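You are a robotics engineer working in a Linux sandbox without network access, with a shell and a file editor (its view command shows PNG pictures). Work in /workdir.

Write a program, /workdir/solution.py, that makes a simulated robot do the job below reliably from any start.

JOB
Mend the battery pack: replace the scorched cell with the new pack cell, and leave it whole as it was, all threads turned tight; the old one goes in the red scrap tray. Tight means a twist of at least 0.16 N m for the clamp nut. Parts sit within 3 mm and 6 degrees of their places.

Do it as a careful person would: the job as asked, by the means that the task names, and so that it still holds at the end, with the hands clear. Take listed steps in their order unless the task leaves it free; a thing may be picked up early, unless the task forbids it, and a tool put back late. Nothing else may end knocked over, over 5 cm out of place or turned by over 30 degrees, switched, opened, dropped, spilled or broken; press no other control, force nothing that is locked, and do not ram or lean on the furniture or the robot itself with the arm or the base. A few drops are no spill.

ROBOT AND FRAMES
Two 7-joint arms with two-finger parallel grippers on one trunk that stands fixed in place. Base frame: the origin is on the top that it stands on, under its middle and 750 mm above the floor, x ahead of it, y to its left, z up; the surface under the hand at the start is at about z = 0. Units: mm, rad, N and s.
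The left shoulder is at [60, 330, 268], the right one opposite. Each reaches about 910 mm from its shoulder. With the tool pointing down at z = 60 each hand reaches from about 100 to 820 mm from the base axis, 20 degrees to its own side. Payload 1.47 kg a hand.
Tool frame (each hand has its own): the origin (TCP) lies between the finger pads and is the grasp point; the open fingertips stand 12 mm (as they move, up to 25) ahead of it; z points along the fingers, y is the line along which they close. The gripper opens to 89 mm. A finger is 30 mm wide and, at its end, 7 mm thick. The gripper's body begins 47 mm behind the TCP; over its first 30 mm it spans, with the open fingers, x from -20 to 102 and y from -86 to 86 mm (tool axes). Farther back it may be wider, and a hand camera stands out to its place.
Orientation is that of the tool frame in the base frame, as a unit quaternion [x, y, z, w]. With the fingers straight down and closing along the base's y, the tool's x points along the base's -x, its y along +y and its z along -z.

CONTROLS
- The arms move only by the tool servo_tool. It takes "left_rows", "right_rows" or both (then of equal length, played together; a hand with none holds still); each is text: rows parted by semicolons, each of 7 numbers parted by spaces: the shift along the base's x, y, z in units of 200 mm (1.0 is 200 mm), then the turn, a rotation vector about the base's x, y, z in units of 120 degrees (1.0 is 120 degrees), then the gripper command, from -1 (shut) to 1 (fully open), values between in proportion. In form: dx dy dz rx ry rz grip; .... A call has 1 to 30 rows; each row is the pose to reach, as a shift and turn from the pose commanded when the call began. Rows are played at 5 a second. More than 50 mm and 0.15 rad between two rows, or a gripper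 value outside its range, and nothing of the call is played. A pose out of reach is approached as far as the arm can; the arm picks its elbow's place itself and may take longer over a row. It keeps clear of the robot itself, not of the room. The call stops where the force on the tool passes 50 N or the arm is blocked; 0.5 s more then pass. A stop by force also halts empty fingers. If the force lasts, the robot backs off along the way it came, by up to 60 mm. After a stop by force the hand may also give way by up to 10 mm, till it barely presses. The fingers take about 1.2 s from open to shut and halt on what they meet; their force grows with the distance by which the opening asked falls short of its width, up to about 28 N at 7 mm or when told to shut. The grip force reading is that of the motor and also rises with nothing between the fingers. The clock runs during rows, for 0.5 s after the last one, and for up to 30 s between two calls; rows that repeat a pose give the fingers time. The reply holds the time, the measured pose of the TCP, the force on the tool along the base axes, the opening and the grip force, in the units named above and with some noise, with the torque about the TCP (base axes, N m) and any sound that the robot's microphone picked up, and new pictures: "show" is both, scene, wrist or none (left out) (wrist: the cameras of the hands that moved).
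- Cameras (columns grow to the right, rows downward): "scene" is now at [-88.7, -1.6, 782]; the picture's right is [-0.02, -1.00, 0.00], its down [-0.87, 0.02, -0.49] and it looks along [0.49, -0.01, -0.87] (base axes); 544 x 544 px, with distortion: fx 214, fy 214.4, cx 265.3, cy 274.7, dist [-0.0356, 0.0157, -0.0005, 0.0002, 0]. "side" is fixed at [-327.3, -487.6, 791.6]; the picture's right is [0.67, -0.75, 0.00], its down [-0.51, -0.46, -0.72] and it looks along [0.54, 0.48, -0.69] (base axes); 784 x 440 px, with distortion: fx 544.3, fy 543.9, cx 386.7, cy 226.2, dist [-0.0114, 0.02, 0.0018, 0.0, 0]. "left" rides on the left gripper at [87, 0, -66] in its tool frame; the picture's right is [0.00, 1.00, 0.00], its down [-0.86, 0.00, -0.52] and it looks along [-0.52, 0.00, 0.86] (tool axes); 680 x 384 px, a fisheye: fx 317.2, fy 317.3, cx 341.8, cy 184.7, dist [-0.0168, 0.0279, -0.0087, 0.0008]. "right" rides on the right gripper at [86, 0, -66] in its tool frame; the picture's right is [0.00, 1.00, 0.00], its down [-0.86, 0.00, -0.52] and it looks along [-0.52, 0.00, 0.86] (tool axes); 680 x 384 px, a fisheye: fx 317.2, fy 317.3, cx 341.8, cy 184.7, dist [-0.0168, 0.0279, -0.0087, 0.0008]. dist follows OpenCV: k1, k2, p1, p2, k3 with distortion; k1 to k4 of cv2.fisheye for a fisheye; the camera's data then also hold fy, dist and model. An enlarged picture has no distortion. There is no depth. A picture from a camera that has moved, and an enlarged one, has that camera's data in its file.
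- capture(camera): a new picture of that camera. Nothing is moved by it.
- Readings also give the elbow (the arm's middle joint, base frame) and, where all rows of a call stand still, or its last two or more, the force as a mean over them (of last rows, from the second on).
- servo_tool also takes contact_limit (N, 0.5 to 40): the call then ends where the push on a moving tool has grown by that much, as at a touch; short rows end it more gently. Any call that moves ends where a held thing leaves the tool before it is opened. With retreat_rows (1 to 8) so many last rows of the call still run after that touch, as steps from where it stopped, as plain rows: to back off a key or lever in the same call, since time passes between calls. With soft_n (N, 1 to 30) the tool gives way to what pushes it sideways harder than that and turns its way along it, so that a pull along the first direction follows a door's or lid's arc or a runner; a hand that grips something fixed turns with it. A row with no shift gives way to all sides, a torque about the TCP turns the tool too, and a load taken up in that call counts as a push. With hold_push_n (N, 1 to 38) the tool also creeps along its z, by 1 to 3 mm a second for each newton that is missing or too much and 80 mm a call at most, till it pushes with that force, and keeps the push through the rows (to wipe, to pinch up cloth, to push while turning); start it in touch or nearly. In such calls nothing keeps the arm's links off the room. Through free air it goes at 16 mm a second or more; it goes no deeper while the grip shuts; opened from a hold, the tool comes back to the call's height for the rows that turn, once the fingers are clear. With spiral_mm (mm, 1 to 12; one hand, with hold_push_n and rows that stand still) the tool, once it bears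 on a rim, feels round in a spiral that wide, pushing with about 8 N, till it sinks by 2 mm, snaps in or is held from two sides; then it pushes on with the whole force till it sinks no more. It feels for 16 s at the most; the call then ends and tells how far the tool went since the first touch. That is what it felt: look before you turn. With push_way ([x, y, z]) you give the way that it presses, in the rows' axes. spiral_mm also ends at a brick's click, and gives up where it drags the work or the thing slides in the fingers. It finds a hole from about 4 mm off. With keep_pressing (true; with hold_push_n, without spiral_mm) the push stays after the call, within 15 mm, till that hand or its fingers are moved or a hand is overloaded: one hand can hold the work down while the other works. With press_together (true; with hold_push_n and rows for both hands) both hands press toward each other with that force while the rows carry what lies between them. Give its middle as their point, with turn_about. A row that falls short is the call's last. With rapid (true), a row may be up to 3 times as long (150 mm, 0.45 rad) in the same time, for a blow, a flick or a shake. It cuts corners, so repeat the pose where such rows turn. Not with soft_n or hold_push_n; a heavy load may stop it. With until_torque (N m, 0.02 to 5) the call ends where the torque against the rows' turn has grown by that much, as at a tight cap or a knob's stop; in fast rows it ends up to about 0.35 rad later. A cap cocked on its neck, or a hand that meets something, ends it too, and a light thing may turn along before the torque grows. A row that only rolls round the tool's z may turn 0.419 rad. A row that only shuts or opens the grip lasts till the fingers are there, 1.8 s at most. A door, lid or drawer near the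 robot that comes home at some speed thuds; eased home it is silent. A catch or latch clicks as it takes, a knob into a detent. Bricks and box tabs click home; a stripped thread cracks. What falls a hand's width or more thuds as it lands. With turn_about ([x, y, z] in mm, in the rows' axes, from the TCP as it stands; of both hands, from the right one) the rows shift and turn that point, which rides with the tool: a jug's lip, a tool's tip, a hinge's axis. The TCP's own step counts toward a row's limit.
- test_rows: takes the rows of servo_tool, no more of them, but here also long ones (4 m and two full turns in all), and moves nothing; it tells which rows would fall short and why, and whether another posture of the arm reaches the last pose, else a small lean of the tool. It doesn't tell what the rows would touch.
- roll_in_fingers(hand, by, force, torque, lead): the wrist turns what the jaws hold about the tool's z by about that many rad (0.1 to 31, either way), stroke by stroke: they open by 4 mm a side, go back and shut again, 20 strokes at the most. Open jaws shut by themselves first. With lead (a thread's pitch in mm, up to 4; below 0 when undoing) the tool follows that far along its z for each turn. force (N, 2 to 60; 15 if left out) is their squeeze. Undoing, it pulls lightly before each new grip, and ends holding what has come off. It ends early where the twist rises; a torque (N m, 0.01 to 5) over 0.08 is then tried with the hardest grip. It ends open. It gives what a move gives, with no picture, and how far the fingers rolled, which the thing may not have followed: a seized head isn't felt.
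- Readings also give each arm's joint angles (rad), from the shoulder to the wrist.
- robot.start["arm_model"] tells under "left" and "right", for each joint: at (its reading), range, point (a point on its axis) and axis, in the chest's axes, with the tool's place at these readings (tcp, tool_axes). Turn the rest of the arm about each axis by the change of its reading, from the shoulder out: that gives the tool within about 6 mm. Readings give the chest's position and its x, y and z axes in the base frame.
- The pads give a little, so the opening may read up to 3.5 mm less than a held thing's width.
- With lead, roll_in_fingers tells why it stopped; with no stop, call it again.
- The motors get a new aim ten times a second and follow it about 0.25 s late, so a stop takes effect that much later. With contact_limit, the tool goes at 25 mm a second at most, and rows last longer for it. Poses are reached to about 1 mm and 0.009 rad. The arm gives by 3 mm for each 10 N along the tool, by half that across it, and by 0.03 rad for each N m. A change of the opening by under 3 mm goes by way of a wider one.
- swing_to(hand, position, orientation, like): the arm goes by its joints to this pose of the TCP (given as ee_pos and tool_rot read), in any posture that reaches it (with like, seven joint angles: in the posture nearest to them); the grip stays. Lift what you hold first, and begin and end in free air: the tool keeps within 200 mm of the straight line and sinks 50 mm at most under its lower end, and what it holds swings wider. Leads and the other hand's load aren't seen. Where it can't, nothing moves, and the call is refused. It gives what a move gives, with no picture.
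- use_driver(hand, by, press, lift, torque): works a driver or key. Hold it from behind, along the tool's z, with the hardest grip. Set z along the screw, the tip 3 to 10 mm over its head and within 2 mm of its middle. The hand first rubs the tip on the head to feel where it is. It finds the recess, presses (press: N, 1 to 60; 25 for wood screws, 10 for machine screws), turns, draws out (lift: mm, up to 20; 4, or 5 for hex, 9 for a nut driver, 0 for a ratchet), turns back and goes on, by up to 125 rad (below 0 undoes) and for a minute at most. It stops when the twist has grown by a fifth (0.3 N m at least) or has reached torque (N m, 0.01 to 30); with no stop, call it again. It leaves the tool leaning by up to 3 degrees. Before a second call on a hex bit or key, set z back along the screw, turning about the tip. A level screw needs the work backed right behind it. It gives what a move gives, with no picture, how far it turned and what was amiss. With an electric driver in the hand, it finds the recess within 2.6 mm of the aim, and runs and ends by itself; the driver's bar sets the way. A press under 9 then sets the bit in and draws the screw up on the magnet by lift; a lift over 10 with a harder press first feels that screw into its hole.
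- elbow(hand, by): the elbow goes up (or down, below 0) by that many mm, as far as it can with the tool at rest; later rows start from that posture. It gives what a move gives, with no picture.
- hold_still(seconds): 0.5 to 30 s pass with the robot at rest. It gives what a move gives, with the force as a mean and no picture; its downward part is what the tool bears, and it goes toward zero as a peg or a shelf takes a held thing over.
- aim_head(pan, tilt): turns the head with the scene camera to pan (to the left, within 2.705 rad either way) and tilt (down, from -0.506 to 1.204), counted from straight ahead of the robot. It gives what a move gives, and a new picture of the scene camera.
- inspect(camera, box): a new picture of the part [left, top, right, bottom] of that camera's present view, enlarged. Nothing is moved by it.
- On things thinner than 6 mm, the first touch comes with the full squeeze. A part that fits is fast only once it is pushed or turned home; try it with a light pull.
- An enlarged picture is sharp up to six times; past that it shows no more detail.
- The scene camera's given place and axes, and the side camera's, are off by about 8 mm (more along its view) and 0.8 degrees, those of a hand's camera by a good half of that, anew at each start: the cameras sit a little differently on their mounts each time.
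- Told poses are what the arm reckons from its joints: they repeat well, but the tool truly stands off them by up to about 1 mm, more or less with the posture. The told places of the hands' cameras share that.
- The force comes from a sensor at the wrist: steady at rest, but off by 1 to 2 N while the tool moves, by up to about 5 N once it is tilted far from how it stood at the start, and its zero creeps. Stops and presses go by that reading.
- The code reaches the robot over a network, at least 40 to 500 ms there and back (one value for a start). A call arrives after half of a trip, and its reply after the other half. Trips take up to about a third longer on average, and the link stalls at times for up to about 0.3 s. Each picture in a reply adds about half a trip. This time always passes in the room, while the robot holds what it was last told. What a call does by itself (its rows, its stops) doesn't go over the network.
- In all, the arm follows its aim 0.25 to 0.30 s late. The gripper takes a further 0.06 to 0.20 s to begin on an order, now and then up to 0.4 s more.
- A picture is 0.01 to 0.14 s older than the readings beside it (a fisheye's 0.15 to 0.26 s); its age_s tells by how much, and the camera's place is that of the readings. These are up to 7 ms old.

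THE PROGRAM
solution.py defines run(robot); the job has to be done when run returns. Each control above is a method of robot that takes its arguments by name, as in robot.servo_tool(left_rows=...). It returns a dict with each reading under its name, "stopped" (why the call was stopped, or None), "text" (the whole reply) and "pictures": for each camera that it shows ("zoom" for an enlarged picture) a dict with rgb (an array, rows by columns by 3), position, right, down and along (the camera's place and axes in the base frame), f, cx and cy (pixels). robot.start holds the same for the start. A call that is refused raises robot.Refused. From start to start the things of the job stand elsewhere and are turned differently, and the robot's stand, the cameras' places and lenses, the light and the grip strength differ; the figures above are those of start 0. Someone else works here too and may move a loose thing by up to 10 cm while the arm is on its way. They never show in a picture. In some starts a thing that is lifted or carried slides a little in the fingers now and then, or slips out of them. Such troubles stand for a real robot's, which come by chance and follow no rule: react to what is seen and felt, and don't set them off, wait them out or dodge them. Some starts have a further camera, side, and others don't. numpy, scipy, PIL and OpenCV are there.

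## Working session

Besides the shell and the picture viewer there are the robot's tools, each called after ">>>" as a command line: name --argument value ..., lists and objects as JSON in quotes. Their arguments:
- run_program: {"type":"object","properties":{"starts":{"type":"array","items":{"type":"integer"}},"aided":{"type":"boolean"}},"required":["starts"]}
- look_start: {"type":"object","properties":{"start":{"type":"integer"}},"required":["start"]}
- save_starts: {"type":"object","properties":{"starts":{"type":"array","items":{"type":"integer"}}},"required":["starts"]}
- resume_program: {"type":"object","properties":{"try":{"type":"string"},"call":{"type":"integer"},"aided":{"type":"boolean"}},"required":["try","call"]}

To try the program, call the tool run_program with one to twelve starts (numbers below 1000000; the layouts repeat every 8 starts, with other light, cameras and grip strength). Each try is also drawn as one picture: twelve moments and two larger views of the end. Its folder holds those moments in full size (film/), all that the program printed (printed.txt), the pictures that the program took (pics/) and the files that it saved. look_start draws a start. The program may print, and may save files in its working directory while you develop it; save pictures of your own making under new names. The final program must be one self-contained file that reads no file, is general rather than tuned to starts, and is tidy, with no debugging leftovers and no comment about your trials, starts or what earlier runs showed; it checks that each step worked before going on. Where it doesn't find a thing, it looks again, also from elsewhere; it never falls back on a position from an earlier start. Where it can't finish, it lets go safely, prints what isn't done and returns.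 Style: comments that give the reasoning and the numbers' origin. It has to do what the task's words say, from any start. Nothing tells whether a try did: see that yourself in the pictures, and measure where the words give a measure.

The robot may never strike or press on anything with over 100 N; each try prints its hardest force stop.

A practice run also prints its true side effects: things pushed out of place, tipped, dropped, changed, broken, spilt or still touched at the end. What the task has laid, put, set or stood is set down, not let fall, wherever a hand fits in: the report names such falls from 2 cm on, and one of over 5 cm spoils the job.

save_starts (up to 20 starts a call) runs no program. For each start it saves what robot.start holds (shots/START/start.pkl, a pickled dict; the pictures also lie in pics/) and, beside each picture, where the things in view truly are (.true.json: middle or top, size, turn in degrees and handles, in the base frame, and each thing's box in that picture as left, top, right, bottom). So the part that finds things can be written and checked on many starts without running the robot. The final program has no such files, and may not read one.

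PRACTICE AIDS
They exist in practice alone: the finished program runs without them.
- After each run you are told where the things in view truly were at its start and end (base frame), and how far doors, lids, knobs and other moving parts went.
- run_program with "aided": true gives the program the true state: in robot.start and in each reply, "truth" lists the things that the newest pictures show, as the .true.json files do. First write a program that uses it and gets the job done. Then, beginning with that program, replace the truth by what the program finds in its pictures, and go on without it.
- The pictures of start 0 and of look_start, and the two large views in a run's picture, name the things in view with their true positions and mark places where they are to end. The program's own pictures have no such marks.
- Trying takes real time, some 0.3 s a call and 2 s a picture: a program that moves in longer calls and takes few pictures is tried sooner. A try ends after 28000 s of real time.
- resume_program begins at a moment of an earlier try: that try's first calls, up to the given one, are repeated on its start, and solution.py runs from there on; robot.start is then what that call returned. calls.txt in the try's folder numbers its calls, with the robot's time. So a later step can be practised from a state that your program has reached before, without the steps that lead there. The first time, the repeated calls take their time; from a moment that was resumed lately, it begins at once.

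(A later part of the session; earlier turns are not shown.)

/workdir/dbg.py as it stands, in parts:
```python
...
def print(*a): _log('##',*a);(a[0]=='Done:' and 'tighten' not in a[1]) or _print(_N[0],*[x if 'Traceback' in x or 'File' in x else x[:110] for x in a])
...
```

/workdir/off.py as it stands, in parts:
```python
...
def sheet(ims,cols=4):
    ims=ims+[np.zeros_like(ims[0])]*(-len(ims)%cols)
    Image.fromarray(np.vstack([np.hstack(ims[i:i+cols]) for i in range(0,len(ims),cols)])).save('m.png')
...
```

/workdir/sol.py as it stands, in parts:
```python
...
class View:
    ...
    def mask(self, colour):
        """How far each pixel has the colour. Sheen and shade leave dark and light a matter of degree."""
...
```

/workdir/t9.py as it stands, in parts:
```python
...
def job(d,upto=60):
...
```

>>> run_program --starts '[106,107,108,109,110,111,112,113,114,115]'

```text
start 106: the program ran to its end; ended at 838 s after 534 calls; force stops 0; side effects: none; picture: runs/071_start106/film.png
truly, at the start (base frame, mm): battery pack base middle [139.0, 31.0, 59.0], turned -95.0 degrees; pack cell middle [142.0, 70.0, 42.0], turned -95.0 degrees; pack cell middle [140.0, 44.0, 42.0], turned -95.0 degrees; pack cell middle [200.0, 304.0, 37.0], turned -57.0 degrees; pack cell middle [135.0, -8.0, 42.0], turned -95.0 degrees; cell spacer middle [139.0, 31.0, 60.0], turned -95.0 degrees; copper bus bar middle [139.0, 31.0, 78.0], turned -95.0 degrees; pressure pad middle [139.0, 31.0, 85.0], turned -95.0 degrees; protection board middle [139.0, 31.0, 94.0], turned -95.0 degrees; pack lid middle [139.0, 31.0, 102.0], turned -95.0 degrees; clamp nut middle [145.0, 95.0, 114.0], turned -95.0 degrees; clamp nut middle [133.0, -33.0, 114.0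], turned -95.0 degrees; scorched cell middle [137.0, 18.0, 42.0], turned -95.0 degrees; red scrap tray top [210.0, -329.0, 4.0], turned -106.0 degrees; dust blower middle [328.0, 335.0, 56.0], turned -85.0 degrees; leaflet middle [318.0, 15.0, 133.0], turned -90.0 degrees
truly, at the end (base frame, mm): battery pack base middle [137.0, 32.0, 59.0], turned -96.0 degrees; pack cell middle [141.0, 71.0, 43.0], turned -95.0 degrees; pack cell middle [139.0, 45.0, 43.0], turned -95.0 degrees; pack cell middle [136.0, 19.0, 43.0], turned -136.0 degrees; pack cell middle [134.0, -6.0, 43.0], turned -95.0 degrees; cell spacer middle [137.0, 32.0, 60.0], turned -96.0 degrees; copper bus bar middle [137.0, 32.0, 78.0], turned -96.0 degrees; pressure pad middle [137.0, 32.0, 85.0], turned -96.0 degrees; protection board middle [414.0, -348.0, 6.0], turned -93.0 degrees; pack lid middle [433.0, -545.0, 5.0], turned 90.0 degrees; clamp nut middle [384.0, -441.0, 8.0], turned 77.0 degrees; clamp nut middle [506.0, -477.0, 8.0], turned -107.0 degrees; scorched cell middle [210.0, -330.0, 37.0], turned -180.0 degrees; red scrap tray top [210.0, -329.0, 4.0], turned -106.0 degrees; green t-shirt middle [318.0, 535.0, 37.0], its own corners (two of the hem, then the upper outer ends) [[291.0, 504.0, 6.0], [302.0, 562.0, 5.0], [287.0, 624.0, 5.0], [356.0, 489.0, 5.0]], the middle of its top edge [331.0, 594.0, 41.0], 20% lying open; dust blower middle [328.0, 335.0, 56.0], turned -85.0 degrees
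158 Trying again: the protection board slipped out of the fingers
193 Trying again: no hand got round the protection board
405 Trying again: the fingers did not close on the protection board
427 Trying again: the fingers met something on their way down
442 Trying again: the fingers met something on their way down
458 Trying again: the fingers did not close on the protection board
472 Trying again: the fingers met something on their way down
488 Trying again: the fingers did not close on the protection board
531 Trying again: the fingers met something on their way down
531 Giving up: it did not work in 7 attempts
531 Not done: fitting the protection board; fitting the lid; screwing on the right nut; screwing on the left nut; tightening

start 107: the program ran to its end; ended at 1290 s after 618 calls; force stops 0; side effects: none; picture: runs/071_start107/film.png
truly, at the start (base frame, mm): battery pack base middle [108.0, -10.0, 59.0], turned -89.0 degrees; pack cell middle [107.0, 29.0, 42.0], turned -89.0 degrees; pack cell middle [108.0, 3.0, 42.0], turned -89.0 degrees; pack cell middle [201.0, 337.0, 37.0], turned -112.0 degrees; pack cell middle [109.0, -49.0, 42.0], turned -89.0 degrees; cell spacer middle [108.0, -10.0, 60.0], turned -89.0 degrees; copper bus bar middle [108.0, -10.0, 78.0], turned -89.0 degrees; pressure pad middle [108.0, -10.0, 85.0], turned -89.0 degrees; protection board middle [108.0, -10.0, 94.0], turned -89.0 degrees; pack lid middle [108.0, -10.0, 102.0], turned -89.0 degrees; clamp nut middle [106.0, 54.0, 114.0], turned -89.0 degrees; clamp nut middle [110.0, -74.0, 114.0], turned -89.0 degrees; scorched cell middle [108.0, -23.0, 42.0], turned -89.0 degrees; red scrap tray top [204.0, -347.0, 4.0], turned -64.0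 degrees; leaflet middle [301.0, -9.0, 133.0], turned -89.0 degrees; cloth tray middle [543.0, -255.0, 11.0], turned -90.0 degrees
truly, at the end (base frame, mm): battery pack base middle [109.0, -14.0, 59.0], turned -90.0 degrees; pack cell middle [109.0, 25.0, 42.0], turned -90.0 degrees; pack cell middle [109.0, 0.0, 42.0], turned -90.0 degrees; pack cell middle [110.0, -27.0, 42.0], turned -169.0 degrees; pack cell middle [109.0, -52.0, 42.0], turned -90.0 degrees; cell spacer middle [109.0, -14.0, 60.0], turned -90.0 degrees; copper bus bar middle [109.0, -13.0, 78.0], turned -90.0 degrees; pressure pad middle [109.0, -14.0, 85.0], turned -90.0 degrees; protection board middle [109.0, -13.0, 94.0], turned -90.0 degrees; pack lid middle [109.0, -14.0, 102.0], turned -90.0 degrees; clamp nut middle [109.0, 50.0, 114.0], turned -10.0 degrees; clamp nut middle [109.0, -78.0, 114.0], turned 84.0 degrees; scorched cell middle [204.0, -348.0, 37.0], turned 173.0 degrees; red scrap tray top [204.0, -347.0, 4.0], turned -64.0 degrees; green t-shirt middle [318.0, 535.0, 37.0], its own corners (two of the hem, then the upper outer ends) [[291.0, 504.0, 6.0], [302.0, 562.0, 5.0], [287.0, 624.0, 5.0], [356.0, 489.0, 5.0]], the middle of its top edge [331.0, 594.0, 41.0], 20% lying open; dust blower middle [328.0, 335.0, 56.0], turned -85.0 degrees
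615 Done: tightening the nuts

start 108: the program ran to its end; ended at 1342 s after 623 calls; force stops 0; side effects: none; picture: runs/071_start108/film.png
truly, at the start (base frame, mm): battery pack base middle [136.0, 47.0, 59.0], turned -99.0 degrees; pack cell middle [142.0, 86.0, 42.0], turned -99.0 degrees; pack cell middle [138.0, 60.0, 42.0], turned -99.0 degrees; pack cell middle [219.0, 300.0, 37.0], turned -82.0 degrees; pack cell middle [130.0, 9.0, 42.0], turned -99.0 degrees; cell spacer middle [136.0, 47.0, 60.0], turned -99.0 degrees; copper bus bar middle [136.0, 47.0, 78.0], turned -99.0 degrees; pressure pad middle [136.0, 47.0, 85.0], turned -99.0 degrees; protection board middle [136.0, 47.0, 94.0], turned -99.0 degrees; pack lid middle [136.0, 47.0, 102.0], turned -99.0 degrees; clamp nut middle [146.0, 110.0, 114.0], turned -99.0 degrees; clamp nut middle [126.0, -16.0, 114.0], turned -99.0 degrees; scorched cell middle [134.0, 34.0, 42.0], turned -99.0 degrees; red scrap tray top [183.0, -311.0, 4.0], turned -97.0 degrees; dust blower middle [328.0, 335.0, 56.0], turned -85.0 degrees; leaflet middle [547.0, 445.0, 133.0], turned -90.0 degrees
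truly, at the end (base frame, mm): battery pack base middle [135.0, 41.0, 59.0], turned -98.0 degrees; pack cell middle [140.0, 80.0, 42.0], turned -98.0 degrees; pack cell middle [137.0, 54.0, 42.0], turned -98.0 degrees; pack cell middle [133.0, 29.0, 42.0], turned -20.0 degrees; pack cell middle [129.0, 3.0, 42.0], turned -98.0 degrees; cell spacer middle [135.0, 41.0, 60.0], turned -98.0 degrees; copper bus bar middle [135.0, 41.0, 78.0], turned -98.0 degrees; pressure pad middle [135.0, 41.0, 85.0], turned -98.0 degrees; protection board middle [135.0, 41.0, 94.0], turned -98.0 degrees; pack lid middle [135.0, 40.0, 102.0], turned -98.0 degrees; clamp nut middle [144.0, 104.0, 114.0], turned -12.0 degrees; clamp nut middle [126.0, -22.0, 114.0], turned 101.0 degrees; scorched cell middle [182.0, -311.0, 37.0], turned -171.0 degrees; red scrap tray top [183.0, -311.0, 4.0], turned -97.0 degrees; green t-shirt middle [318.0, 535.0, 37.0], its own corners (two of the hem, then the upper outer ends) [[291.0, 504.0, 6.0], [302.0, 562.0, 5.0], [287.0, 624.0, 5.0], [356.0, 489.0, 5.0]], the middle of its top edge [331.0, 594.0, 41.0], 20% lying open; dust blower middle [328.0, 335.0, 56.0], turned -85.0 degrees
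387 Trying again: the right nut has been moved
620 Done: tightening the nuts

start 109: the program ran to its end; ended at 1283 s after 626 calls; force stops 0; side effects: none; picture: runs/071_start109/film.png
truly, at the start (base frame, mm): battery pack base middle [143.0, 35.0, 59.0], turned -93.0 degrees; pack cell middle [145.0, 74.0, 42.0], turned -93.0 degrees; pack cell middle [144.0, 48.0, 42.0], turned -93.0 degrees; pack cell middle [226.0, 306.0, 37.0], turned -77.0 degrees; pack cell middle [141.0, -4.0, 42.0], turned -93.0 degrees; cell spacer middle [143.0, 35.0, 60.0], turned -93.0 degrees; copper bus bar middle [143.0, 35.0, 78.0], turned -93.0 degrees; pressure pad middle [143.0, 35.0, 85.0], turned -93.0 degrees; protection board middle [143.0, 35.0, 94.0], turned -93.0 degrees; pack lid middle [143.0, 35.0, 102.0], turned -93.0 degrees; clamp nut middle [146.0, 99.0, 114.0], turned -93.0 degrees; clamp nut middle [140.0, -29.0, 114.0], turned -93.0 degrees; scorched cell middle [143.0, 22.0, 42.0], turned -93.0 degrees; red scrap tray top [225.0, -331.0, 4.0], turned -59.0 degrees; dust blower middle [328.0, 335.0, 56.0], turned -85.0 degrees; leaflet middle [318.0, 15.0, 133.0], turned -90.0 degrees
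truly, at the end (base frame, mm): battery pack base middle [142.0, 34.0, 59.0], turned -92.0 degrees; pack cell middle [143.0, 73.0, 42.0], turned -92.0 degrees; pack cell middle [142.0, 47.0, 42.0], turned -92.0 degrees; pack cell middle [141.0, 22.0, 42.0], turned -15.0 degrees; pack cell middle [140.0, -4.0, 42.0], turned -92.0 degrees; cell spacer middle [142.0, 35.0, 60.0], turned -92.0 degrees; copper bus bar middle [142.0, 35.0, 78.0], turned -92.0 degrees; pressure pad middle [141.0, 35.0, 85.0], turned -92.0 degrees; protection board middle [142.0, 35.0, 94.0], turned -92.0 degrees; pack lid middle [141.0, 35.0, 102.0], turned -92.0 degrees; clamp nut middle [144.0, 98.0, 114.0], turned -5.0 degrees; clamp nut middle [140.0, -30.0, 114.0], turned 87.0 degrees; scorched cell middle [225.0, -330.0, 37.0], turned 180.0 degrees; red scrap tray top [225.0, -331.0, 4.0], turned -59.0 degrees; green t-shirt middle [318.0, 535.0, 37.0], its own corners (two of the hem, then the upper outer ends) [[291.0, 504.0, 6.0], [302.0, 562.0, 5.0], [287.0, 623.0, 5.0], [356.0, 489.0, 5.0]], the middle of its top edge [331.0, 594.0, 41.0], 20% lying open; dust blower middle [328.0, 335.0, 56.0], turned -85.0 degrees
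623 Done: tightening the nuts

start 110: the program ran to its end; ended at 1345 s after 633 calls; force stops 0; side effects: none; picture: runs/071_start110/film.png
truly, at the start (base frame, mm): battery pack base middle [131.0, 42.0, 59.0], turned -96.0 degrees; pack cell middle [135.0, 80.0, 42.0], turned -96.0 degrees; pack cell middle [132.0, 54.0, 42.0], turned -96.0 degrees; pack cell middle [225.0, 338.0, 37.0], turned -88.0 degrees; pack cell middle [127.0, 3.0, 42.0], turned -96.0 degrees; cell spacer middle [131.0, 42.0, 60.0], turned -96.0 degrees; copper bus bar middle [131.0, 42.0, 78.0], turned -96.0 degrees; pressure pad middle [131.0, 42.0, 85.0], turned -96.0 degrees; protection board middle [131.0, 42.0, 94.0], turned -96.0 degrees; pack lid middle [131.0, 42.0, 102.0], turned -96.0 degrees; clamp nut middle [137.0, 105.0, 114.0], turned -96.0 degrees; clamp nut middle [124.0, -22.0, 114.0], turned -96.0 degrees; scorched cell middle [129.0, 29.0, 42.0], turned -96.0 degrees; red scrap tray top [200.0, -300.0, 4.0], turned -116.0 degrees; dust blower middle [328.0, 335.0, 56.0], turned -85.0 degrees; leaflet middle [318.0, 15.0, 133.0], turned -90.0 degrees
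truly, at the end (base frame, mm): battery pack base middle [131.0, 37.0, 59.0], turned -97.0 degrees; pack cell middle [135.0, 75.0, 42.0], turned -97.0 degrees; pack cell middle [132.0, 49.0, 42.0], turned -96.0 degrees; pack cell middle [129.0, 23.0, 42.0], turned -49.0 degrees; pack cell middle [126.0, -2.0, 42.0], turned -97.0 degrees; cell spacer middle [130.0, 37.0, 60.0], turned -97.0 degrees; copper bus bar middle [131.0, 37.0, 78.0], turned -97.0 degrees; pressure pad middle [131.0, 37.0, 85.0], turned -97.0 degrees; protection board middle [130.0, 37.0, 94.0], turned -97.0 degrees; pack lid middle [130.0, 37.0, 102.0], turned -97.0 degrees; clamp nut middle [138.0, 100.0, 114.0], turned -19.0 degrees; clamp nut middle [123.0, -27.0, 114.0], turned 84.0 degrees; scorched cell middle [199.0, -300.0, 37.0], turned -167.0 degrees; red scrap tray top [200.0, -300.0, 4.0], turned -116.0 degrees; green t-shirt middle [318.0, 535.0, 37.0], its own corners (two of the hem, then the upper outer ends) [[291.0, 504.0, 6.0], [302.0, 562.0, 5.0], [287.0, 623.0, 5.0], [356.0, 489.0, 5.0]], the middle of its top edge [331.0, 594.0, 41.0], 20% lying open; dust blower middle [328.0, 335.0, 56.0], turned -85.0 degrees
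452 Trying again: the left nut has been moved
630 Done: tightening the nuts

start 111: the program ran to its end; ended at 1153 s after 640 calls; force stops 0; side effects: none; picture: runs/071_start111/film.png
truly, at the start (base frame, mm): battery pack base middle [125.0, 14.0, 59.0], turned -82.0 degrees; pack cell middle [120.0, 52.0, 42.0], turned -82.0 degrees; pack cell middle [123.0, 27.0, 42.0], turned -82.0 degrees; pack cell middle [170.0, 324.0, 37.0], turned -109.0 degrees; pack cell middle [130.0, -25.0, 42.0], turned -82.0 degrees; cell spacer middle [125.0, 14.0, 60.0], turned -82.0 degrees; copper bus bar middle [125.0, 14.0, 78.0], turned -82.0 degrees; pressure pad middle [125.0, 14.0, 85.0], turned -82.0 degrees; protection board middle [125.0, 14.0, 94.0], turned -82.0 degrees; pack lid middle [125.0, 14.0, 102.0], turned -82.0 degrees; clamp nut middle [117.0, 77.0, 114.0], turned -82.0 degrees; clamp nut middle [133.0, -50.0, 114.0], turned -82.0 degrees; scorched cell middle [127.0, 1.0, 42.0], turned -82.0 degrees; red scrap tray top [223.0, -371.0, 4.0], turned -105.0 degrees; leaflet middle [318.0, 15.0, 133.0], turned -90.0 degrees; dust blower middle [328.0, 335.0, 56.0], turned -85.0 degrees
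truly, at the end (base frame, mm): battery pack base middle [116.0, 2.0, 59.0], turned -82.0 degrees; pack cell middle [110.0, 40.0, 42.0], turned -82.0 degrees; pack cell middle [114.0, 15.0, 42.0], turned -81.0 degrees; pack cell middle [118.0, -11.0, 42.0], turned 170.0 degrees; pack cell middle [121.0, -37.0, 42.0], turned -81.0 degrees; cell spacer middle [116.0, 2.0, 60.0], turned -82.0 degrees; copper bus bar middle [115.0, 1.0, 78.0], turned -82.0 degrees; pressure pad middle [115.0, 1.0, 85.0], turned -82.0 degrees; protection board middle [116.0, 1.0, 94.0], turned -82.0 degrees; pack lid middle [116.0, 1.0, 102.0], turned -82.0 degrees; clamp nut middle [107.0, 65.0, 114.0], turned -22.0 degrees; clamp nut middle [125.0, -62.0, 114.0], turned 16.0 degrees; scorched cell middle [222.0, -372.0, 37.0], turned 166.0 degrees; red scrap tray top [223.0, -371.0, 4.0], turned -105.0 degrees; green t-shirt middle [318.0, 535.0, 37.0], its own corners (two of the hem, then the upper outer ends) [[291.0, 504.0, 6.0], [302.0, 562.0, 5.0], [287.0, 623.0, 5.0], [356.0, 489.0, 5.0]], the middle of its top edge [331.0, 594.0, 41.0], 20% lying open; dust blower middle [328.0, 335.0, 56.0], turned -85.0 degrees
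637 Done: tightening the nuts

start 112: the program ran to its end; ended at 1281 s after 644 calls; force stops 0; side effects: none; picture: runs/071_start112/film.png
truly, at the start (base frame, mm): battery pack base middle [125.0, 43.0, 59.0], turned -83.0 degrees; pack cell middle [121.0, 81.0, 42.0], turned -83.0 degrees; pack cell middle [124.0, 56.0, 42.0], turned -83.0 degrees; pack cell middle [221.0, 313.0, 37.0], turned -66.0 degrees; pack cell middle [130.0, 4.0, 42.0], turned -83.0 degrees; cell spacer middle [125.0, 43.0, 60.0], turned -83.0 degrees; copper bus bar middle [125.0, 43.0, 78.0], turned -83.0 degrees; pressure pad middle [125.0, 43.0, 85.0], turned -83.0 degrees; protection board middle [125.0, 43.0, 94.0], turned -83.0 degrees; pack lid middle [125.0, 43.0, 102.0], turned -83.0 degrees; clamp nut middle [118.0, 106.0, 114.0], turned -83.0 degrees; clamp nut middle [133.0, -21.0, 114.0], turned -83.0 degrees; scorched cell middle [127.0, 30.0, 42.0], turned -83.0 degrees; red scrap tray top [200.0, -357.0, 4.0], turned -75.0 degrees; dust blower middle [328.0, 335.0, 56.0], turned -85.0 degrees; leaflet middle [319.0, 2.0, 133.0], turned -90.0 degrees
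truly, at the end (base frame, mm): battery pack base middle [128.0, 44.0, 59.0], turned -81.0 degrees; pack cell middle [122.0, 82.0, 42.0], turned -81.0 degrees; pack cell middle [126.0, 57.0, 42.0], turned -81.0 degrees; pack cell middle [129.0, 31.0, 42.0], turned -2.0 degrees; pack cell middle [134.0, 5.0, 42.0], turned -81.0 degrees; cell spacer middle [128.0, 43.0, 60.0], turned -81.0 degrees; copper bus bar middle [127.0, 44.0, 78.0], turned -81.0 degrees; pressure pad middle [127.0, 44.0, 85.0], turned -81.0 degrees; protection board middle [127.0, 44.0, 94.0], turned -81.0 degrees; pack lid middle [127.0, 44.0, 102.0], turned -81.0 degrees; clamp nut middle [118.0, 107.0, 114.0], turned -8.0 degrees; clamp nut middle [138.0, -20.0, 114.0], turned 104.0 degrees; scorched cell middle [200.0, -358.0, 37.0], turned 169.0 degrees; red scrap tray top [200.0, -357.0, 4.0], turned -75.0 degrees; green t-shirt middle [318.0, 535.0, 37.0], its own corners (two of the hem, then the upper outer ends) [[291.0, 504.0, 6.0], [302.0, 562.0, 5.0], [287.0, 624.0, 5.0], [356.0, 489.0, 5.0]], the middle of its top edge [331.0, 594.0, 41.0], 20% lying open; dust blower middle [328.0, 335.0, 56.0], turned -85.0 degrees
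641 Done: tightening the nuts

start 113: the program ran to its end; ended at 1148 s after 613 calls; force stops 0; side effects: none; picture: runs/071_start113/film.png
truly, at the start (base frame, mm): battery pack base middle [131.0, 45.0, 59.0], turned -83.0 degrees; pack cell middle [126.0, 83.0, 42.0], turned -83.0 degrees; pack cell middle [129.0, 58.0, 42.0], turned -83.0 degrees; pack cell middle [170.0, 326.0, 37.0], turned -86.0 degrees; pack cell middle [136.0, 6.0, 42.0], turned -83.0 degrees; cell spacer middle [131.0, 45.0, 60.0], turned -83.0 degrees; pressure pad middle [131.0, 45.0, 85.0], turned -83.0 degrees; protection board middle [131.0, 45.0, 94.0], turned -83.0 degrees; pack lid middle [131.0, 45.0, 102.0], turned -83.0 degrees; clamp nut middle [123.0, 108.0, 114.0], turned -83.0 degrees; clamp nut middle [139.0, -19.0, 114.0], turned -83.0 degrees; scorched cell middle [132.0, 32.0, 42.0], turned -83.0 degrees; red scrap tray top [189.0, -347.0, 4.0], turned -124.0 degrees; leaflet middle [318.0, 15.0, 133.0], turned -90.0 degrees; dust blower middle [328.0, 335.0, 56.0], turned -85.0 degrees; folded t-shirt middle [540.0, 98.0, 31.0], turned 1.0 degrees
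truly, at the end (base frame, mm): battery pack base middle [123.0, 42.0, 59.0], turned -86.0 degrees; pack cell middle [120.0, 81.0, 42.0], turned -85.0 degrees; pack cell middle [122.0, 55.0, 42.0], turned -85.0 degrees; pack cell middle [123.0, 29.0, 42.0], turned -157.0 degrees; pack cell middle [125.0, 3.0, 42.0], turned -86.0 degrees; cell spacer middle [123.0, 42.0, 60.0], turned -86.0 degrees; copper bus bar middle [123.0, 42.0, 78.0], turned -86.0 degrees; pressure pad middle [123.0, 42.0, 85.0], turned -86.0 degrees; protection board middle [122.0, 42.0, 94.0], turned -86.0 degrees; pack lid middle [122.0, 42.0, 102.0], turned -86.0 degrees; clamp nut middle [118.0, 106.0, 114.0], turned 13.0 degrees; clamp nut middle [127.0, -22.0, 114.0], turned 96.0 degrees; scorched cell middle [187.0, -347.0, 37.0], turned 173.0 degrees; red scrap tray top [189.0, -347.0, 4.0], turned -124.0 degrees; green t-shirt middle [318.0, 535.0, 37.0], its own corners (two of the hem, then the upper outer ends) [[291.0, 504.0, 6.0], [302.0, 562.0, 5.0], [287.0, 623.0, 5.0], [356.0, 489.0, 5.0]], the middle of its top edge [331.0, 594.0, 41.0], 20% lying open; dust blower middle [328.0, 335.0, 56.0], turned -85.0 degrees
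610 Done: tightening the nuts

start 114: the program ran to its end; ended at 1296 s after 632 calls; force stops 0; side effects: none; picture: runs/071_start114/film.png
truly, at the start (base frame, mm): battery pack base middle [139.0, 31.0, 59.0], turned -95.0 degrees; pack cell middle [142.0, 70.0, 42.0], turned -95.0 degrees; pack cell middle [140.0, 44.0, 42.0], turned -95.0 degrees; pack cell middle [200.0, 304.0, 37.0], turned -57.0 degrees; pack cell middle [135.0, -8.0, 42.0], turned -95.0 degrees; cell spacer middle [139.0, 31.0, 60.0], turned -95.0 degrees; copper bus bar middle [139.0, 31.0, 78.0], turned -95.0 degrees; pressure pad middle [139.0, 31.0, 85.0], turned -95.0 degrees; protection board middle [139.0, 31.0, 94.0], turned -95.0 degrees; pack lid middle [139.0, 31.0, 102.0], turned -95.0 degrees; clamp nut middle [145.0, 95.0, 114.0], turned -95.0 degrees; clamp nut middle [133.0, -33.0, 114.0], turned -95.0 degrees; scorched cell middle [137.0, 18.0, 42.0], turned -95.0 degrees; red scrap tray top [210.0, -329.0, 4.0], turned -106.0 degrees; leaflet middle [318.0, 15.0, 133.0], turned -90.0 degrees; dust blower middle [328.0, 335.0, 56.0], turned -85.0 degrees
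truly, at the end (base frame, mm): battery pack base middle [152.0, 22.0, 59.0], turned -105.0 degrees; pack cell middle [162.0, 60.0, 42.0], turned -105.0 degrees; pack cell middle [155.0, 34.0, 42.0], turned -104.0 degrees; pack cell middle [148.0, 9.0, 42.0], turned -145.0 degrees; pack cell middle [142.0, -16.0, 42.0], turned -105.0 degrees; cell spacer middle [152.0, 22.0, 60.0], turned -105.0 degrees; copper bus bar middle [152.0, 22.0, 78.0], turned -105.0 degrees; pressure pad middle [152.0, 22.0, 85.0], turned -105.0 degrees; protection board middle [151.0, 22.0, 94.0], turned -105.0 degrees; pack lid middle [152.0, 22.0, 102.0], turned -105.0 degrees; clamp nut middle [168.0, 84.0, 114.0], turned -29.0 degrees; clamp nut middle [136.0, -40.0, 114.0], turned 66.0 degrees; scorched cell middle [210.0, -330.0, 37.0], turned -180.0 degrees; red scrap tray top [210.0, -329.0, 4.0], turned -106.0 degrees; green t-shirt middle [318.0, 535.0, 37.0], its own corners (two of the hem, then the upper outer ends) [[291.0, 504.0, 6.0], [302.0, 562.0, 5.0], [287.0, 624.0, 5.0], [356.0, 489.0, 5.0]], the middle of its top edge [331.0, 594.0, 41.0], 20% lying open; dust blower middle [328.0, 335.0, 56.0], turned -85.0 degrees
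629 Done: tightening the nuts

start 115: the program ran to its end; ended at 1312 s after 623 calls; force stops 0; side effects: none; picture: runs/071_start115/film.png
truly, at the start (base frame, mm): battery pack base middle [108.0, -10.0, 59.0], turned -89.0 degrees; pack cell middle [107.0, 29.0, 42.0], turned -89.0 degrees; pack cell middle [108.0, 3.0, 42.0], turned -89.0 degrees; pack cell middle [201.0, 337.0, 37.0], turned -112.0 degrees; pack cell middle [109.0, -49.0, 42.0], turned -89.0 degrees; cell spacer middle [108.0, -10.0, 60.0], turned -89.0 degrees; copper bus bar middle [108.0, -10.0, 78.0], turned -89.0 degrees; pressure pad middle [108.0, -10.0, 85.0], turned -89.0 degrees; protection board middle [108.0, -10.0, 94.0], turned -89.0 degrees; pack lid middle [108.0, -10.0, 102.0], turned -89.0 degrees; clamp nut middle [106.0, 54.0, 114.0], turned -89.0 degrees; clamp nut middle [110.0, -74.0, 114.0], turned -89.0 degrees; scorched cell middle [108.0, -23.0, 42.0], turned -89.0 degrees; red scrap tray top [204.0, -347.0, 4.0], turned -64.0 degrees; leaflet middle [301.0, -9.0, 133.0], turned -89.0 degrees; cloth tray middle [543.0, -255.0, 11.0], turned -90.0 degrees
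truly, at the end (base frame, mm): battery pack base middle [109.0, -10.0, 59.0], turned -88.0 degrees; pack cell middle [108.0, 29.0, 42.0], turned -88.0 degrees; pack cell middle [109.0, 3.0, 42.0], turned -88.0 degrees; pack cell middle [110.0, -23.0, 42.0], turned -167.0 degrees; pack cell middle [110.0, -49.0, 42.0], turned -88.0 degrees; cell spacer middle [110.0, -10.0, 60.0], turned -88.0 degrees; pressure pad middle [110.0, -10.0, 85.0], turned -88.0 degrees; protection board middle [109.0, -9.0, 94.0], turned -88.0 degrees; pack lid middle [110.0, -10.0, 102.0], turned -88.0 degrees; clamp nut middle [107.0, 54.0, 114.0], turned 143.0 degrees; clamp nut middle [111.0, -74.0, 114.0], turned 37.0 degrees; scorched cell middle [204.0, -348.0, 37.0], turned 173.0 degrees; red scrap tray top [204.0, -347.0, 4.0], turned -64.0 degrees; green t-shirt middle [318.0, 535.0, 37.0], its own corners (two of the hem, then the upper outer ends) [[291.0, 504.0, 6.0], [302.0, 562.0, 5.0], [287.0, 624.0, 5.0], [356.0, 489.0, 5.0]], the middle of its top edge [331.0, 594.0, 41.0], 20% lying open; dust blower middle [328.0, 335.0, 56.0], turned -85.0 degrees; washing basket middle [198.0, 540.0, 30.0], turned -90.0 degrees
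465 Trying again: the left nut has been moved
620 Done: tightening the nuts
```

```bash
cd /workdir && cat lg.sh f.sh; grep -E "SIGHT|##|HOLD|grasp|feel" runs/071_start106/log.txt | awk '$1>=150 && $1<=240 || $1>=395' | cut -c1-175 | sed 's/ q \[.*\]//' | head -90
```

```text
# lg.sh dir [from] [to] : condensed log
awk -v a=${2:-0} -v b=${3:-9999} '$1>=a && $1<=b' $1/log.txt | sed 's/ q \[[^]]*\]//; s/: the force on the tool changed.*/ touch/; s/new\///g' | grep -v "capture$\|inspect$" | cut -c1-200
bash lg.sh runs/$1 $2 $3 | grep -v "PRIOR\|back_off/set_op\|ROUTE\|lift_out\|settle\|every row is\| 0 0\.[0-9 .]* 0$" | sed 's/_travel2\///; s/take_off\///; s/install\///; s/fetch\///; s/ tq .* w / w /; s/ f \[[^]]*\]//; s/ t[0-9]* / /; s/ g [0-9.]*//; s/protection //; s/pressure //; s/locate\/lookouts\///; s/plan_grip.leads_to.reaches test_rows//' | sed "s,[a-z_/<>]*reaches test_rows,,; s#hand would fall short: row [0-9, ]*##" | cut -c1-130; echo
152 t351 take_off/take/reach_down/feel r [137.1 32.1 114.9] f [-0.6 -0.3 0.1] tq 0.01 w 41.4 g 0.0  
153 t353 take_off/take/grasp/set_opening r [137.1 31.8 114.8] f [-0.3 -0.8 0.6] tq 0.01 w 34.0 g 28.6  
158 t361 ## Trying again: the protection board slipped out of the fingers
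162 t364 SIGHT protection board 0 0.00 0.00 0.00 0.00 0.00 0.00 0.00 0.00 0
166 t364 SIGHT protection board 0 0.10 0.32 0.14 0.17 0.14 0
167 t364 SIGHT protection board [200.8 -97.8 11. 88.6 0. ] 0.81 0.81 0.73 
170 t368 SIGHT protection board 0 0.01 0.02 0.00 0.02 0.02 0
173 t368 SIGHT protection board 0 0.36 0.46 0.12 0.20 0.14 0
174 t368 SIGHT protection board [200.7 -98.1 11. 88.7 0. ] 0.62 0.78 0.78 0.76 0.62 
177 t372 SIGHT protection board 0 0.00 0.01 0.00 0.00 0.01 0
181 t372 SIGHT protection board 0 0.12 0.33 0.11 0.26 0.15 0
182 t372 SIGHT protection board [200.6 -98. 11. 88.6 0. ] 0.62 0.73 0.71 0.53 0.60 
187 t383 take_off/pick_up/plan_grip/draw_out/reach_down/feel r [187.5 -67.8 44. ] f [-0.4 -0.1 0.1] tq 0.01 w 0.0 g 23.1  
193 t397 SIGHT pressure pad [137.1 31.9 89. 84.4 0. ] 0.90 0.90 0.91 0.90 
193 t397 ## Trying again: no hand got round the protection board
198 t403 SIGHT protection board 0 0.00 0.00 0.00 0.00 0.00 0
202 t403 SIGHT protection board 0 0.20 0.43 0.12 0.25 0.10 0
203 t403 SIGHT protection board [ 166.9 -130.8 11. 80.7 0. ] 0.86 0.86 0.47 0.83 
209 t414 take_off/pick_up/take/reach_down/feel r [ 166.8 -131.4 28.8] f [-0.3 0. 0.2] tq 0.01 w 47.7 g 0.0  
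210 t415 take_off/pick_up/take/grasp/set_opening r [ 166.8 -131.2 28.8] f [-0.1 -0.1 0.3] tq 0.01 w 34.0 g 27.7  
217 t425 HOLD protection board [ 3.6 0.4 16.9] [ -0.1 -10. ] 0.69 0.71 0.40 0.32 0.41 
219 t430 take_off/park/set_down/feel r [ 371.5 -330.6 28.9] f [ 0.1 -0.1 0.5] tq 0.0 w 34.0 g 28.1 stopped in row 15 (right hand): the forc
224 t435 SIGHT protection board 0 0.00 0.00 0.00 0.00 0.00 0
228 t435 SIGHT protection board 0 0.23 0.31 0.12 0.29 0.14 0
229 t435 SIGHT protection board [ 371.1 -329.9 11. 90.3 -0. ] 0.75 0.75 0.76 0.71 
229 t435 ## Done: taking off the protection board
232 t441 SIGHT pressure pad [137.2 32.1 89. 84.4 0. ] 0.91 0.91 0.91 0.91 
236 t448 take_off/take/reach_down/feel r [138. 32.2 106.8] f [ 0. -0.1 -0.1] tq 0.01 w 34.0 g 0.1  
237 t450 take_off/take/grasp/set_opening r [137.8 32. 106.8] f [-0.8 -0.1 0.2] tq 0.02 w 25.9 g 27.9  
397 t696 SIGHT protection board 0 0.25 0.32 0.13 0.31 0.13 0
398 t696 SIGHT protection board [ 371. -329.6 11. 90.3 0. ] 0.75 0.75 0.74 0.72 
404 t707 install/fetch/pick_up/take/reach_down/feel r [ 371.5 -330.1 26.8] f [-0.3 0. 0.8] tq 0.0 w 48.1 g 0.1 stopped in row 9 (right han
405 t708 install/fetch/pick_up/take/grasp/set_opening r [ 371.6 -330.1 26.7] f [-0.3 0. 0. ] tq 0.0 w 0.0 g 22.9  
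405 t708 ## Trying again: the fingers did not close on the protection board
409 t712 SIGHT protection board 0 0.00 0.00 0.00 0.00 0.00 0
413 t712 SIGHT protection board 0 0.21 0.37 0.00 0.00 0.00 0
414 t712 SIGHT protection board [ 414.1 -348.3 11. 88. 0. ] 0.60 0.62 0.42 0.58 0.44 
417 t715 SIGHT protection board 0 0.00 0.02 0.00 0.02 0.00 0
421 t715 SIGHT protection board 0 0.26 0.31 0.24 0.29 0.10 0
422 t715 SIGHT protection board [ 414.4 -348. 17.3 86.8 -4.1] 0.67 0.76 0.75 0.67 0.47 
427 t724 install/fetch/pick_up/take/reach_down/feel r [ 413.8 -347.5 37.1] f [0.3 0. 0.5] tq 0.01 w 47.7 g 0.7 stopped in row 9 (right hand): 
427 t724 ## Trying again: the fingers met something on their way down
432 t729 SIGHT protection board 0 0.00 0.00 0.00 0.00 0.00 0.00 0.01 0.02 0
436 t729 SIGHT protection board 0 0.19 0.63 0.12 0.20 0.17 0
437 t729 SIGHT protection board [ 414.9 -347.9 18.4 86.6 -4.8] 0.55 0.73 0.52 0.65 0.46 
442 t737 install/fetch/pick_up/take/reach_down/feel r [ 413.5 -384.3 37.2] f [-0.4 0.2 0.7] tq 0.0 w 47.7 g 0.1 stopped in row 9 (right hand):
442 t737 ## Trying again: the fingers met something on their way down
447 t743 SIGHT protection board 0 0.00 0.00 0.00 0.00 0.00 0.00 0.00 0.00 0
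451 t743 SIGHT protection board 0 0.40 0.65 0.13 0.32 0.12 0
452 t743 SIGHT protection board [ 414.7 -347.8 18.6 86.6 -4.8] 0.64 0.80 0.57 0.79 0.41 
457 t752 install/fetch/pick_up/take/reach_down/feel r [ 416.6 -312.1 37.4] f [-0.9 0.2 2.4] tq -0.01 w 48.1 g 0.0  
458 t753 install/fetch/pick_up/take/grasp/set_opening r [ 417.1 -311.9 36.3] f [0.1 0. 0.9] tq 0.0 w 0.0 g 22.6  
458 t753 ## Trying again: the fingers did not close on the protection board
462 t757 SIGHT protection board 0 0.00 0.00 0.00 0.00 0.07 0.00 0.00 0.00 0
466 t757 SIGHT protection board 0 0.39 0.61 0.02 0.29 0.15 0
467 t757 SIGHT protection board [ 413.4 -348.5 11. 87.4 0. ] 0.62 0.75 0.60 0.60 0.48 
472 t770 install/fetch/pick_up/take/reach_down/feel r [ 413.1 -348.1 37.3] f [-0.3 0. 0.7] tq 0.0 w 48.1 g 0.0 stopped in row 8 (right hand): the
472 t770 ## Trying again: the fingers met something on their way down
477 t779 SIGHT protection board 0 0.00 0.01 0.00 0.00 0.00 0
481 t779 SIGHT protection board 0 0.37 0.61 0.02 0.25 0.18 0
482 t779 SIGHT protection board [ 414.5 -348.1 17.6 86.7 -4.3] 0.56 0.79 0.57 0.79 0.44 
487 t793 install/fetch/pick_up/take/reach_down/feel r [ 416.6 -312. 37.3] f [-0.3 -0.1 0.6] tq 0.01 w 48.1 g 0.1 stopped in row 9 (right hand): t
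488 t794 install/fetch/pick_up/take/grasp/set_opening r [ 417. -312.1 37.5] f [ 0. -0.2 -0.1] tq 0.0 w 0.0 g 22.6  
488 t794 ## Trying again: the fingers did not close on the protection board
492 t803 SIGHT protection board 0 0.00 0.00 0.01 0.00 0.00 0.00 0.00 0.00 0
493 t803 SIGHT protection board [ 450.8 -322. 37.8 89.4 7.7] 0.39 0.62 0.21 0.25 0.62 
496 t805 SIGHT protection board 0 0.08 0.11 0.14 0.11 0.14 0.09 0.06 0.12 0
497 t805 SIGHT protection board [ 456.9 -296.8 34. 90.6 0. ] 0.39 0.65 0.46 0.61 0.54 
500 t808 SIGHT protection board 0 0.03 0.03 0.01 0.01 0.01 0.03 0.01 0.05 0
504 t808 SIGHT protection board [ 456.7 -290.1 50.6 90.4 -1.4] 0.43 0.67 0.61 0.65 0.54 
508 t814 SIGHT protection board 0 0.01 0.01 0.01 0.01 0.01 0.00 0.01 0.01 0
509 t814 SIGHT protection board [ 452.9 -318.7 42.9 91.8 -13.7] 0.50 0.32 0.36 0.36 0.38 0.71 0.62 0.63 
512 t817 SIGHT protection board 0 0.00 0.07 0.02 0.05 0.12 0.03 0.02 0.05 0
516 t817 SIGHT protection board [ 455.1 -327.9 34. 90.4 0. ] 0.48 0.71 0.46 0.52 0.62 
517 t817 SIGHT protection board [ 417.7 -344.5 23.7 85.7 -6. ] 0.34 0.64 0.42 0.54 0.47 
520 t821 SIGHT protection board 0 0.00 0.00 0.00 0.00 0.00 0.00 0.00 0.00 0
524 t821 SIGHT protection board 0 0.43 0.62 0.02 0.20 0.05 0
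525 t821 SIGHT protection board [ 414.9 -347.5 18.1 86.6 -4.6] 0.64 0.80 0.65 0.67 0.42 
531 t831 install/fetch/pick_up/take/reach_down/feel r [ 414.8 -347.3 37.2] f [-0.4 -0.1 0.6] tq 0.02 w 48.1 g 0.1 stopped in row 9 (right hand
531 t831 ## Trying again: the fingers met something on their way down
531 t831 ## Giving up: it did not work in 7 attempts
531 t831 ## Not done: fitting the protection board; fitting the lid; screwing on the right nut; screwing on the left nut; tightening the nuts
```

```bash
cd /workdir && for s in 107 111 114 115; do echo "== $s"; grep -E "draw_tight|TOUCH" runs/071_start$s/log.txt | python3 -c "
import sys,re
o=[]
for l in sys.stdin:
    if 'TOUCH' in l: o.append('['+l.split('TOUCH')[1].strip()+']')
    elif 'settle' in l: o.append('\n idle '+re.search(r'tq (\S+)',l)[1]+':')
    elif 'tighten/draw_tight ' in l: o.append(re.search(r'tq (\S+)',l)[1].replace('0.','.'))
    elif 'stroke' in l: o.append('|')
print(' '.join(o))"; done
```

```text
== 107
[left nut 120.9] [right nut 120.9] [new cell 74.1] [right nut 125.3] [right nut 121.7] [left nut 125.5] [left nut 121.6] 
 idle 0.0: | .01 .02 .01 .01 .01 .02 .02 -.01 .02 .02 .02 -.01 | .02 .03 .02 .03 .05 .07 .08 .2 .25 .34 .25 
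 idle 0.0: 
 idle 0.0: | .02 .03 .05 .05 .06 .06 .07 .09 .08 .1 .1 -.01 | .06 .11 .1 .15 .14 .16 .11 .17 .19 .16 .18 .22 .19 .3 .37 
 idle 0.0: 
 idle -0.01: | -.06 .28 .23 .07 .33 .32 .25 [left nut 121.2] [right nut 120.9]
== 111
[left nut 121.4] [right nut 121.4] [new cell 74.4] [right nut 125.7] [right nut 122.2] [left nut 125.9] [left nut 122.1] 
 idle 0.01: | .03 .04 .05 .04 .04 .04 .03 .03 .02 .03 .04 .01 | .04 .03 .03 .04 .04 .04 .05 .06 .1 .18 .2 .19 .01 | .08 .24 .3 .32 
 idle 0.0: 
 idle 0.01: | .02 .06 .06 .05 .08 .07 .08 .09 .09 .09 .08 .0 | .08 .13 .14 .05 .14 .13 .15 .15 .14 .12 .14 .17 .1 .16 .18 .19 .23 .2 .21 .25 .21 .22 .4 .34 
 idle 0.0: 
 idle 0.01: | .02 .25 .41 .24 [left nut 121.2] [right nut 121.2]
== 114
[left nut 121.3] [right nut 121.1] [new cell 74.2] [right nut 125.6] [right nut 121.8] [left nut 125.6] [left nut 122.0] 
 idle -0.02: | .0 .0 .01 .01 .01 .0 .02 .0 -.03 .01 .0 -.01 | .01 .0 -.01 .01 .01 .01 .0 .01 .03 .02 .03 -.02 | .0 .06 .11 .2 .16 .05 .17 .26 .33 
 idle -0.01: 
 idle -0.01: | .01 .04 .05 .06 .05 .07 .08 .08 .06 .0 .11 -.01 | .01 .11 .14 .17 .13 .12 .16 .13 .18 .15 .2 .09 .16 .21 .31 .23 .11 .24 .38 
 idle -0.01: 
 idle -0.01: | .13 .1 .27 .21 .1 .34 .34 .27 [left nut 121.0] [right nut 121.1]
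== 115
[left nut 121.0] [right nut 121.0] [new cell 74.3] [right nut 126.0] [right nut 121.5] [left nut 125.5] [left nut 121.6] 
 idle 0.01: | .01 .03 .02 .0 .02 .01 .03 .02 .02 .02 .03 .0 | .02 .03 .03 .03 .04 .07 .11 .16 .23 .28 .27 .29 .38 
 idle 0.0: 
 idle 0.0: | .01 .09 .13 .13 .16 .15 .17 .19 .18 .19 .21 .22 .23 .27 .29 .25 
 idle 0.01: 
 idle 0.01: | .17 .28 .18 .22 .39 .28 [left nut 121.1] [right nut 120.9]
```

```bash
cd /workdir && cat > t41.py <<'E'
from t9 import *
r,j=job('runs/071_start106',430)
ks=[k for k in r.calls if 385<k<460 and 'zoom' not in r.file[k]];print(ks)
ims=[np.array(Image.open(r.file[k]).convert('RGB')) for k in ks[:4]]+[(np.clip(j.room.surveys['right'].rgb/1.3,0,1)*255).astype(np.uint8)]
m=j.room.surveys['right'].mask('table');ims.append(np.dstack([m*255]*3).astype(np.uint8))
sheet(ims,2)
E
python3 t41.py; ls runs/071_start106/film
```

```text
[389, 392, 408, 416, 431, 446]
00_0s.png
01_23s.png
02_63s.png
03_95s.png
04_149s.png
05_190s.png
06_283s.png
07_351s.png
08_485s.png
09_598s.png
10_779s.png
11_838s.png
```

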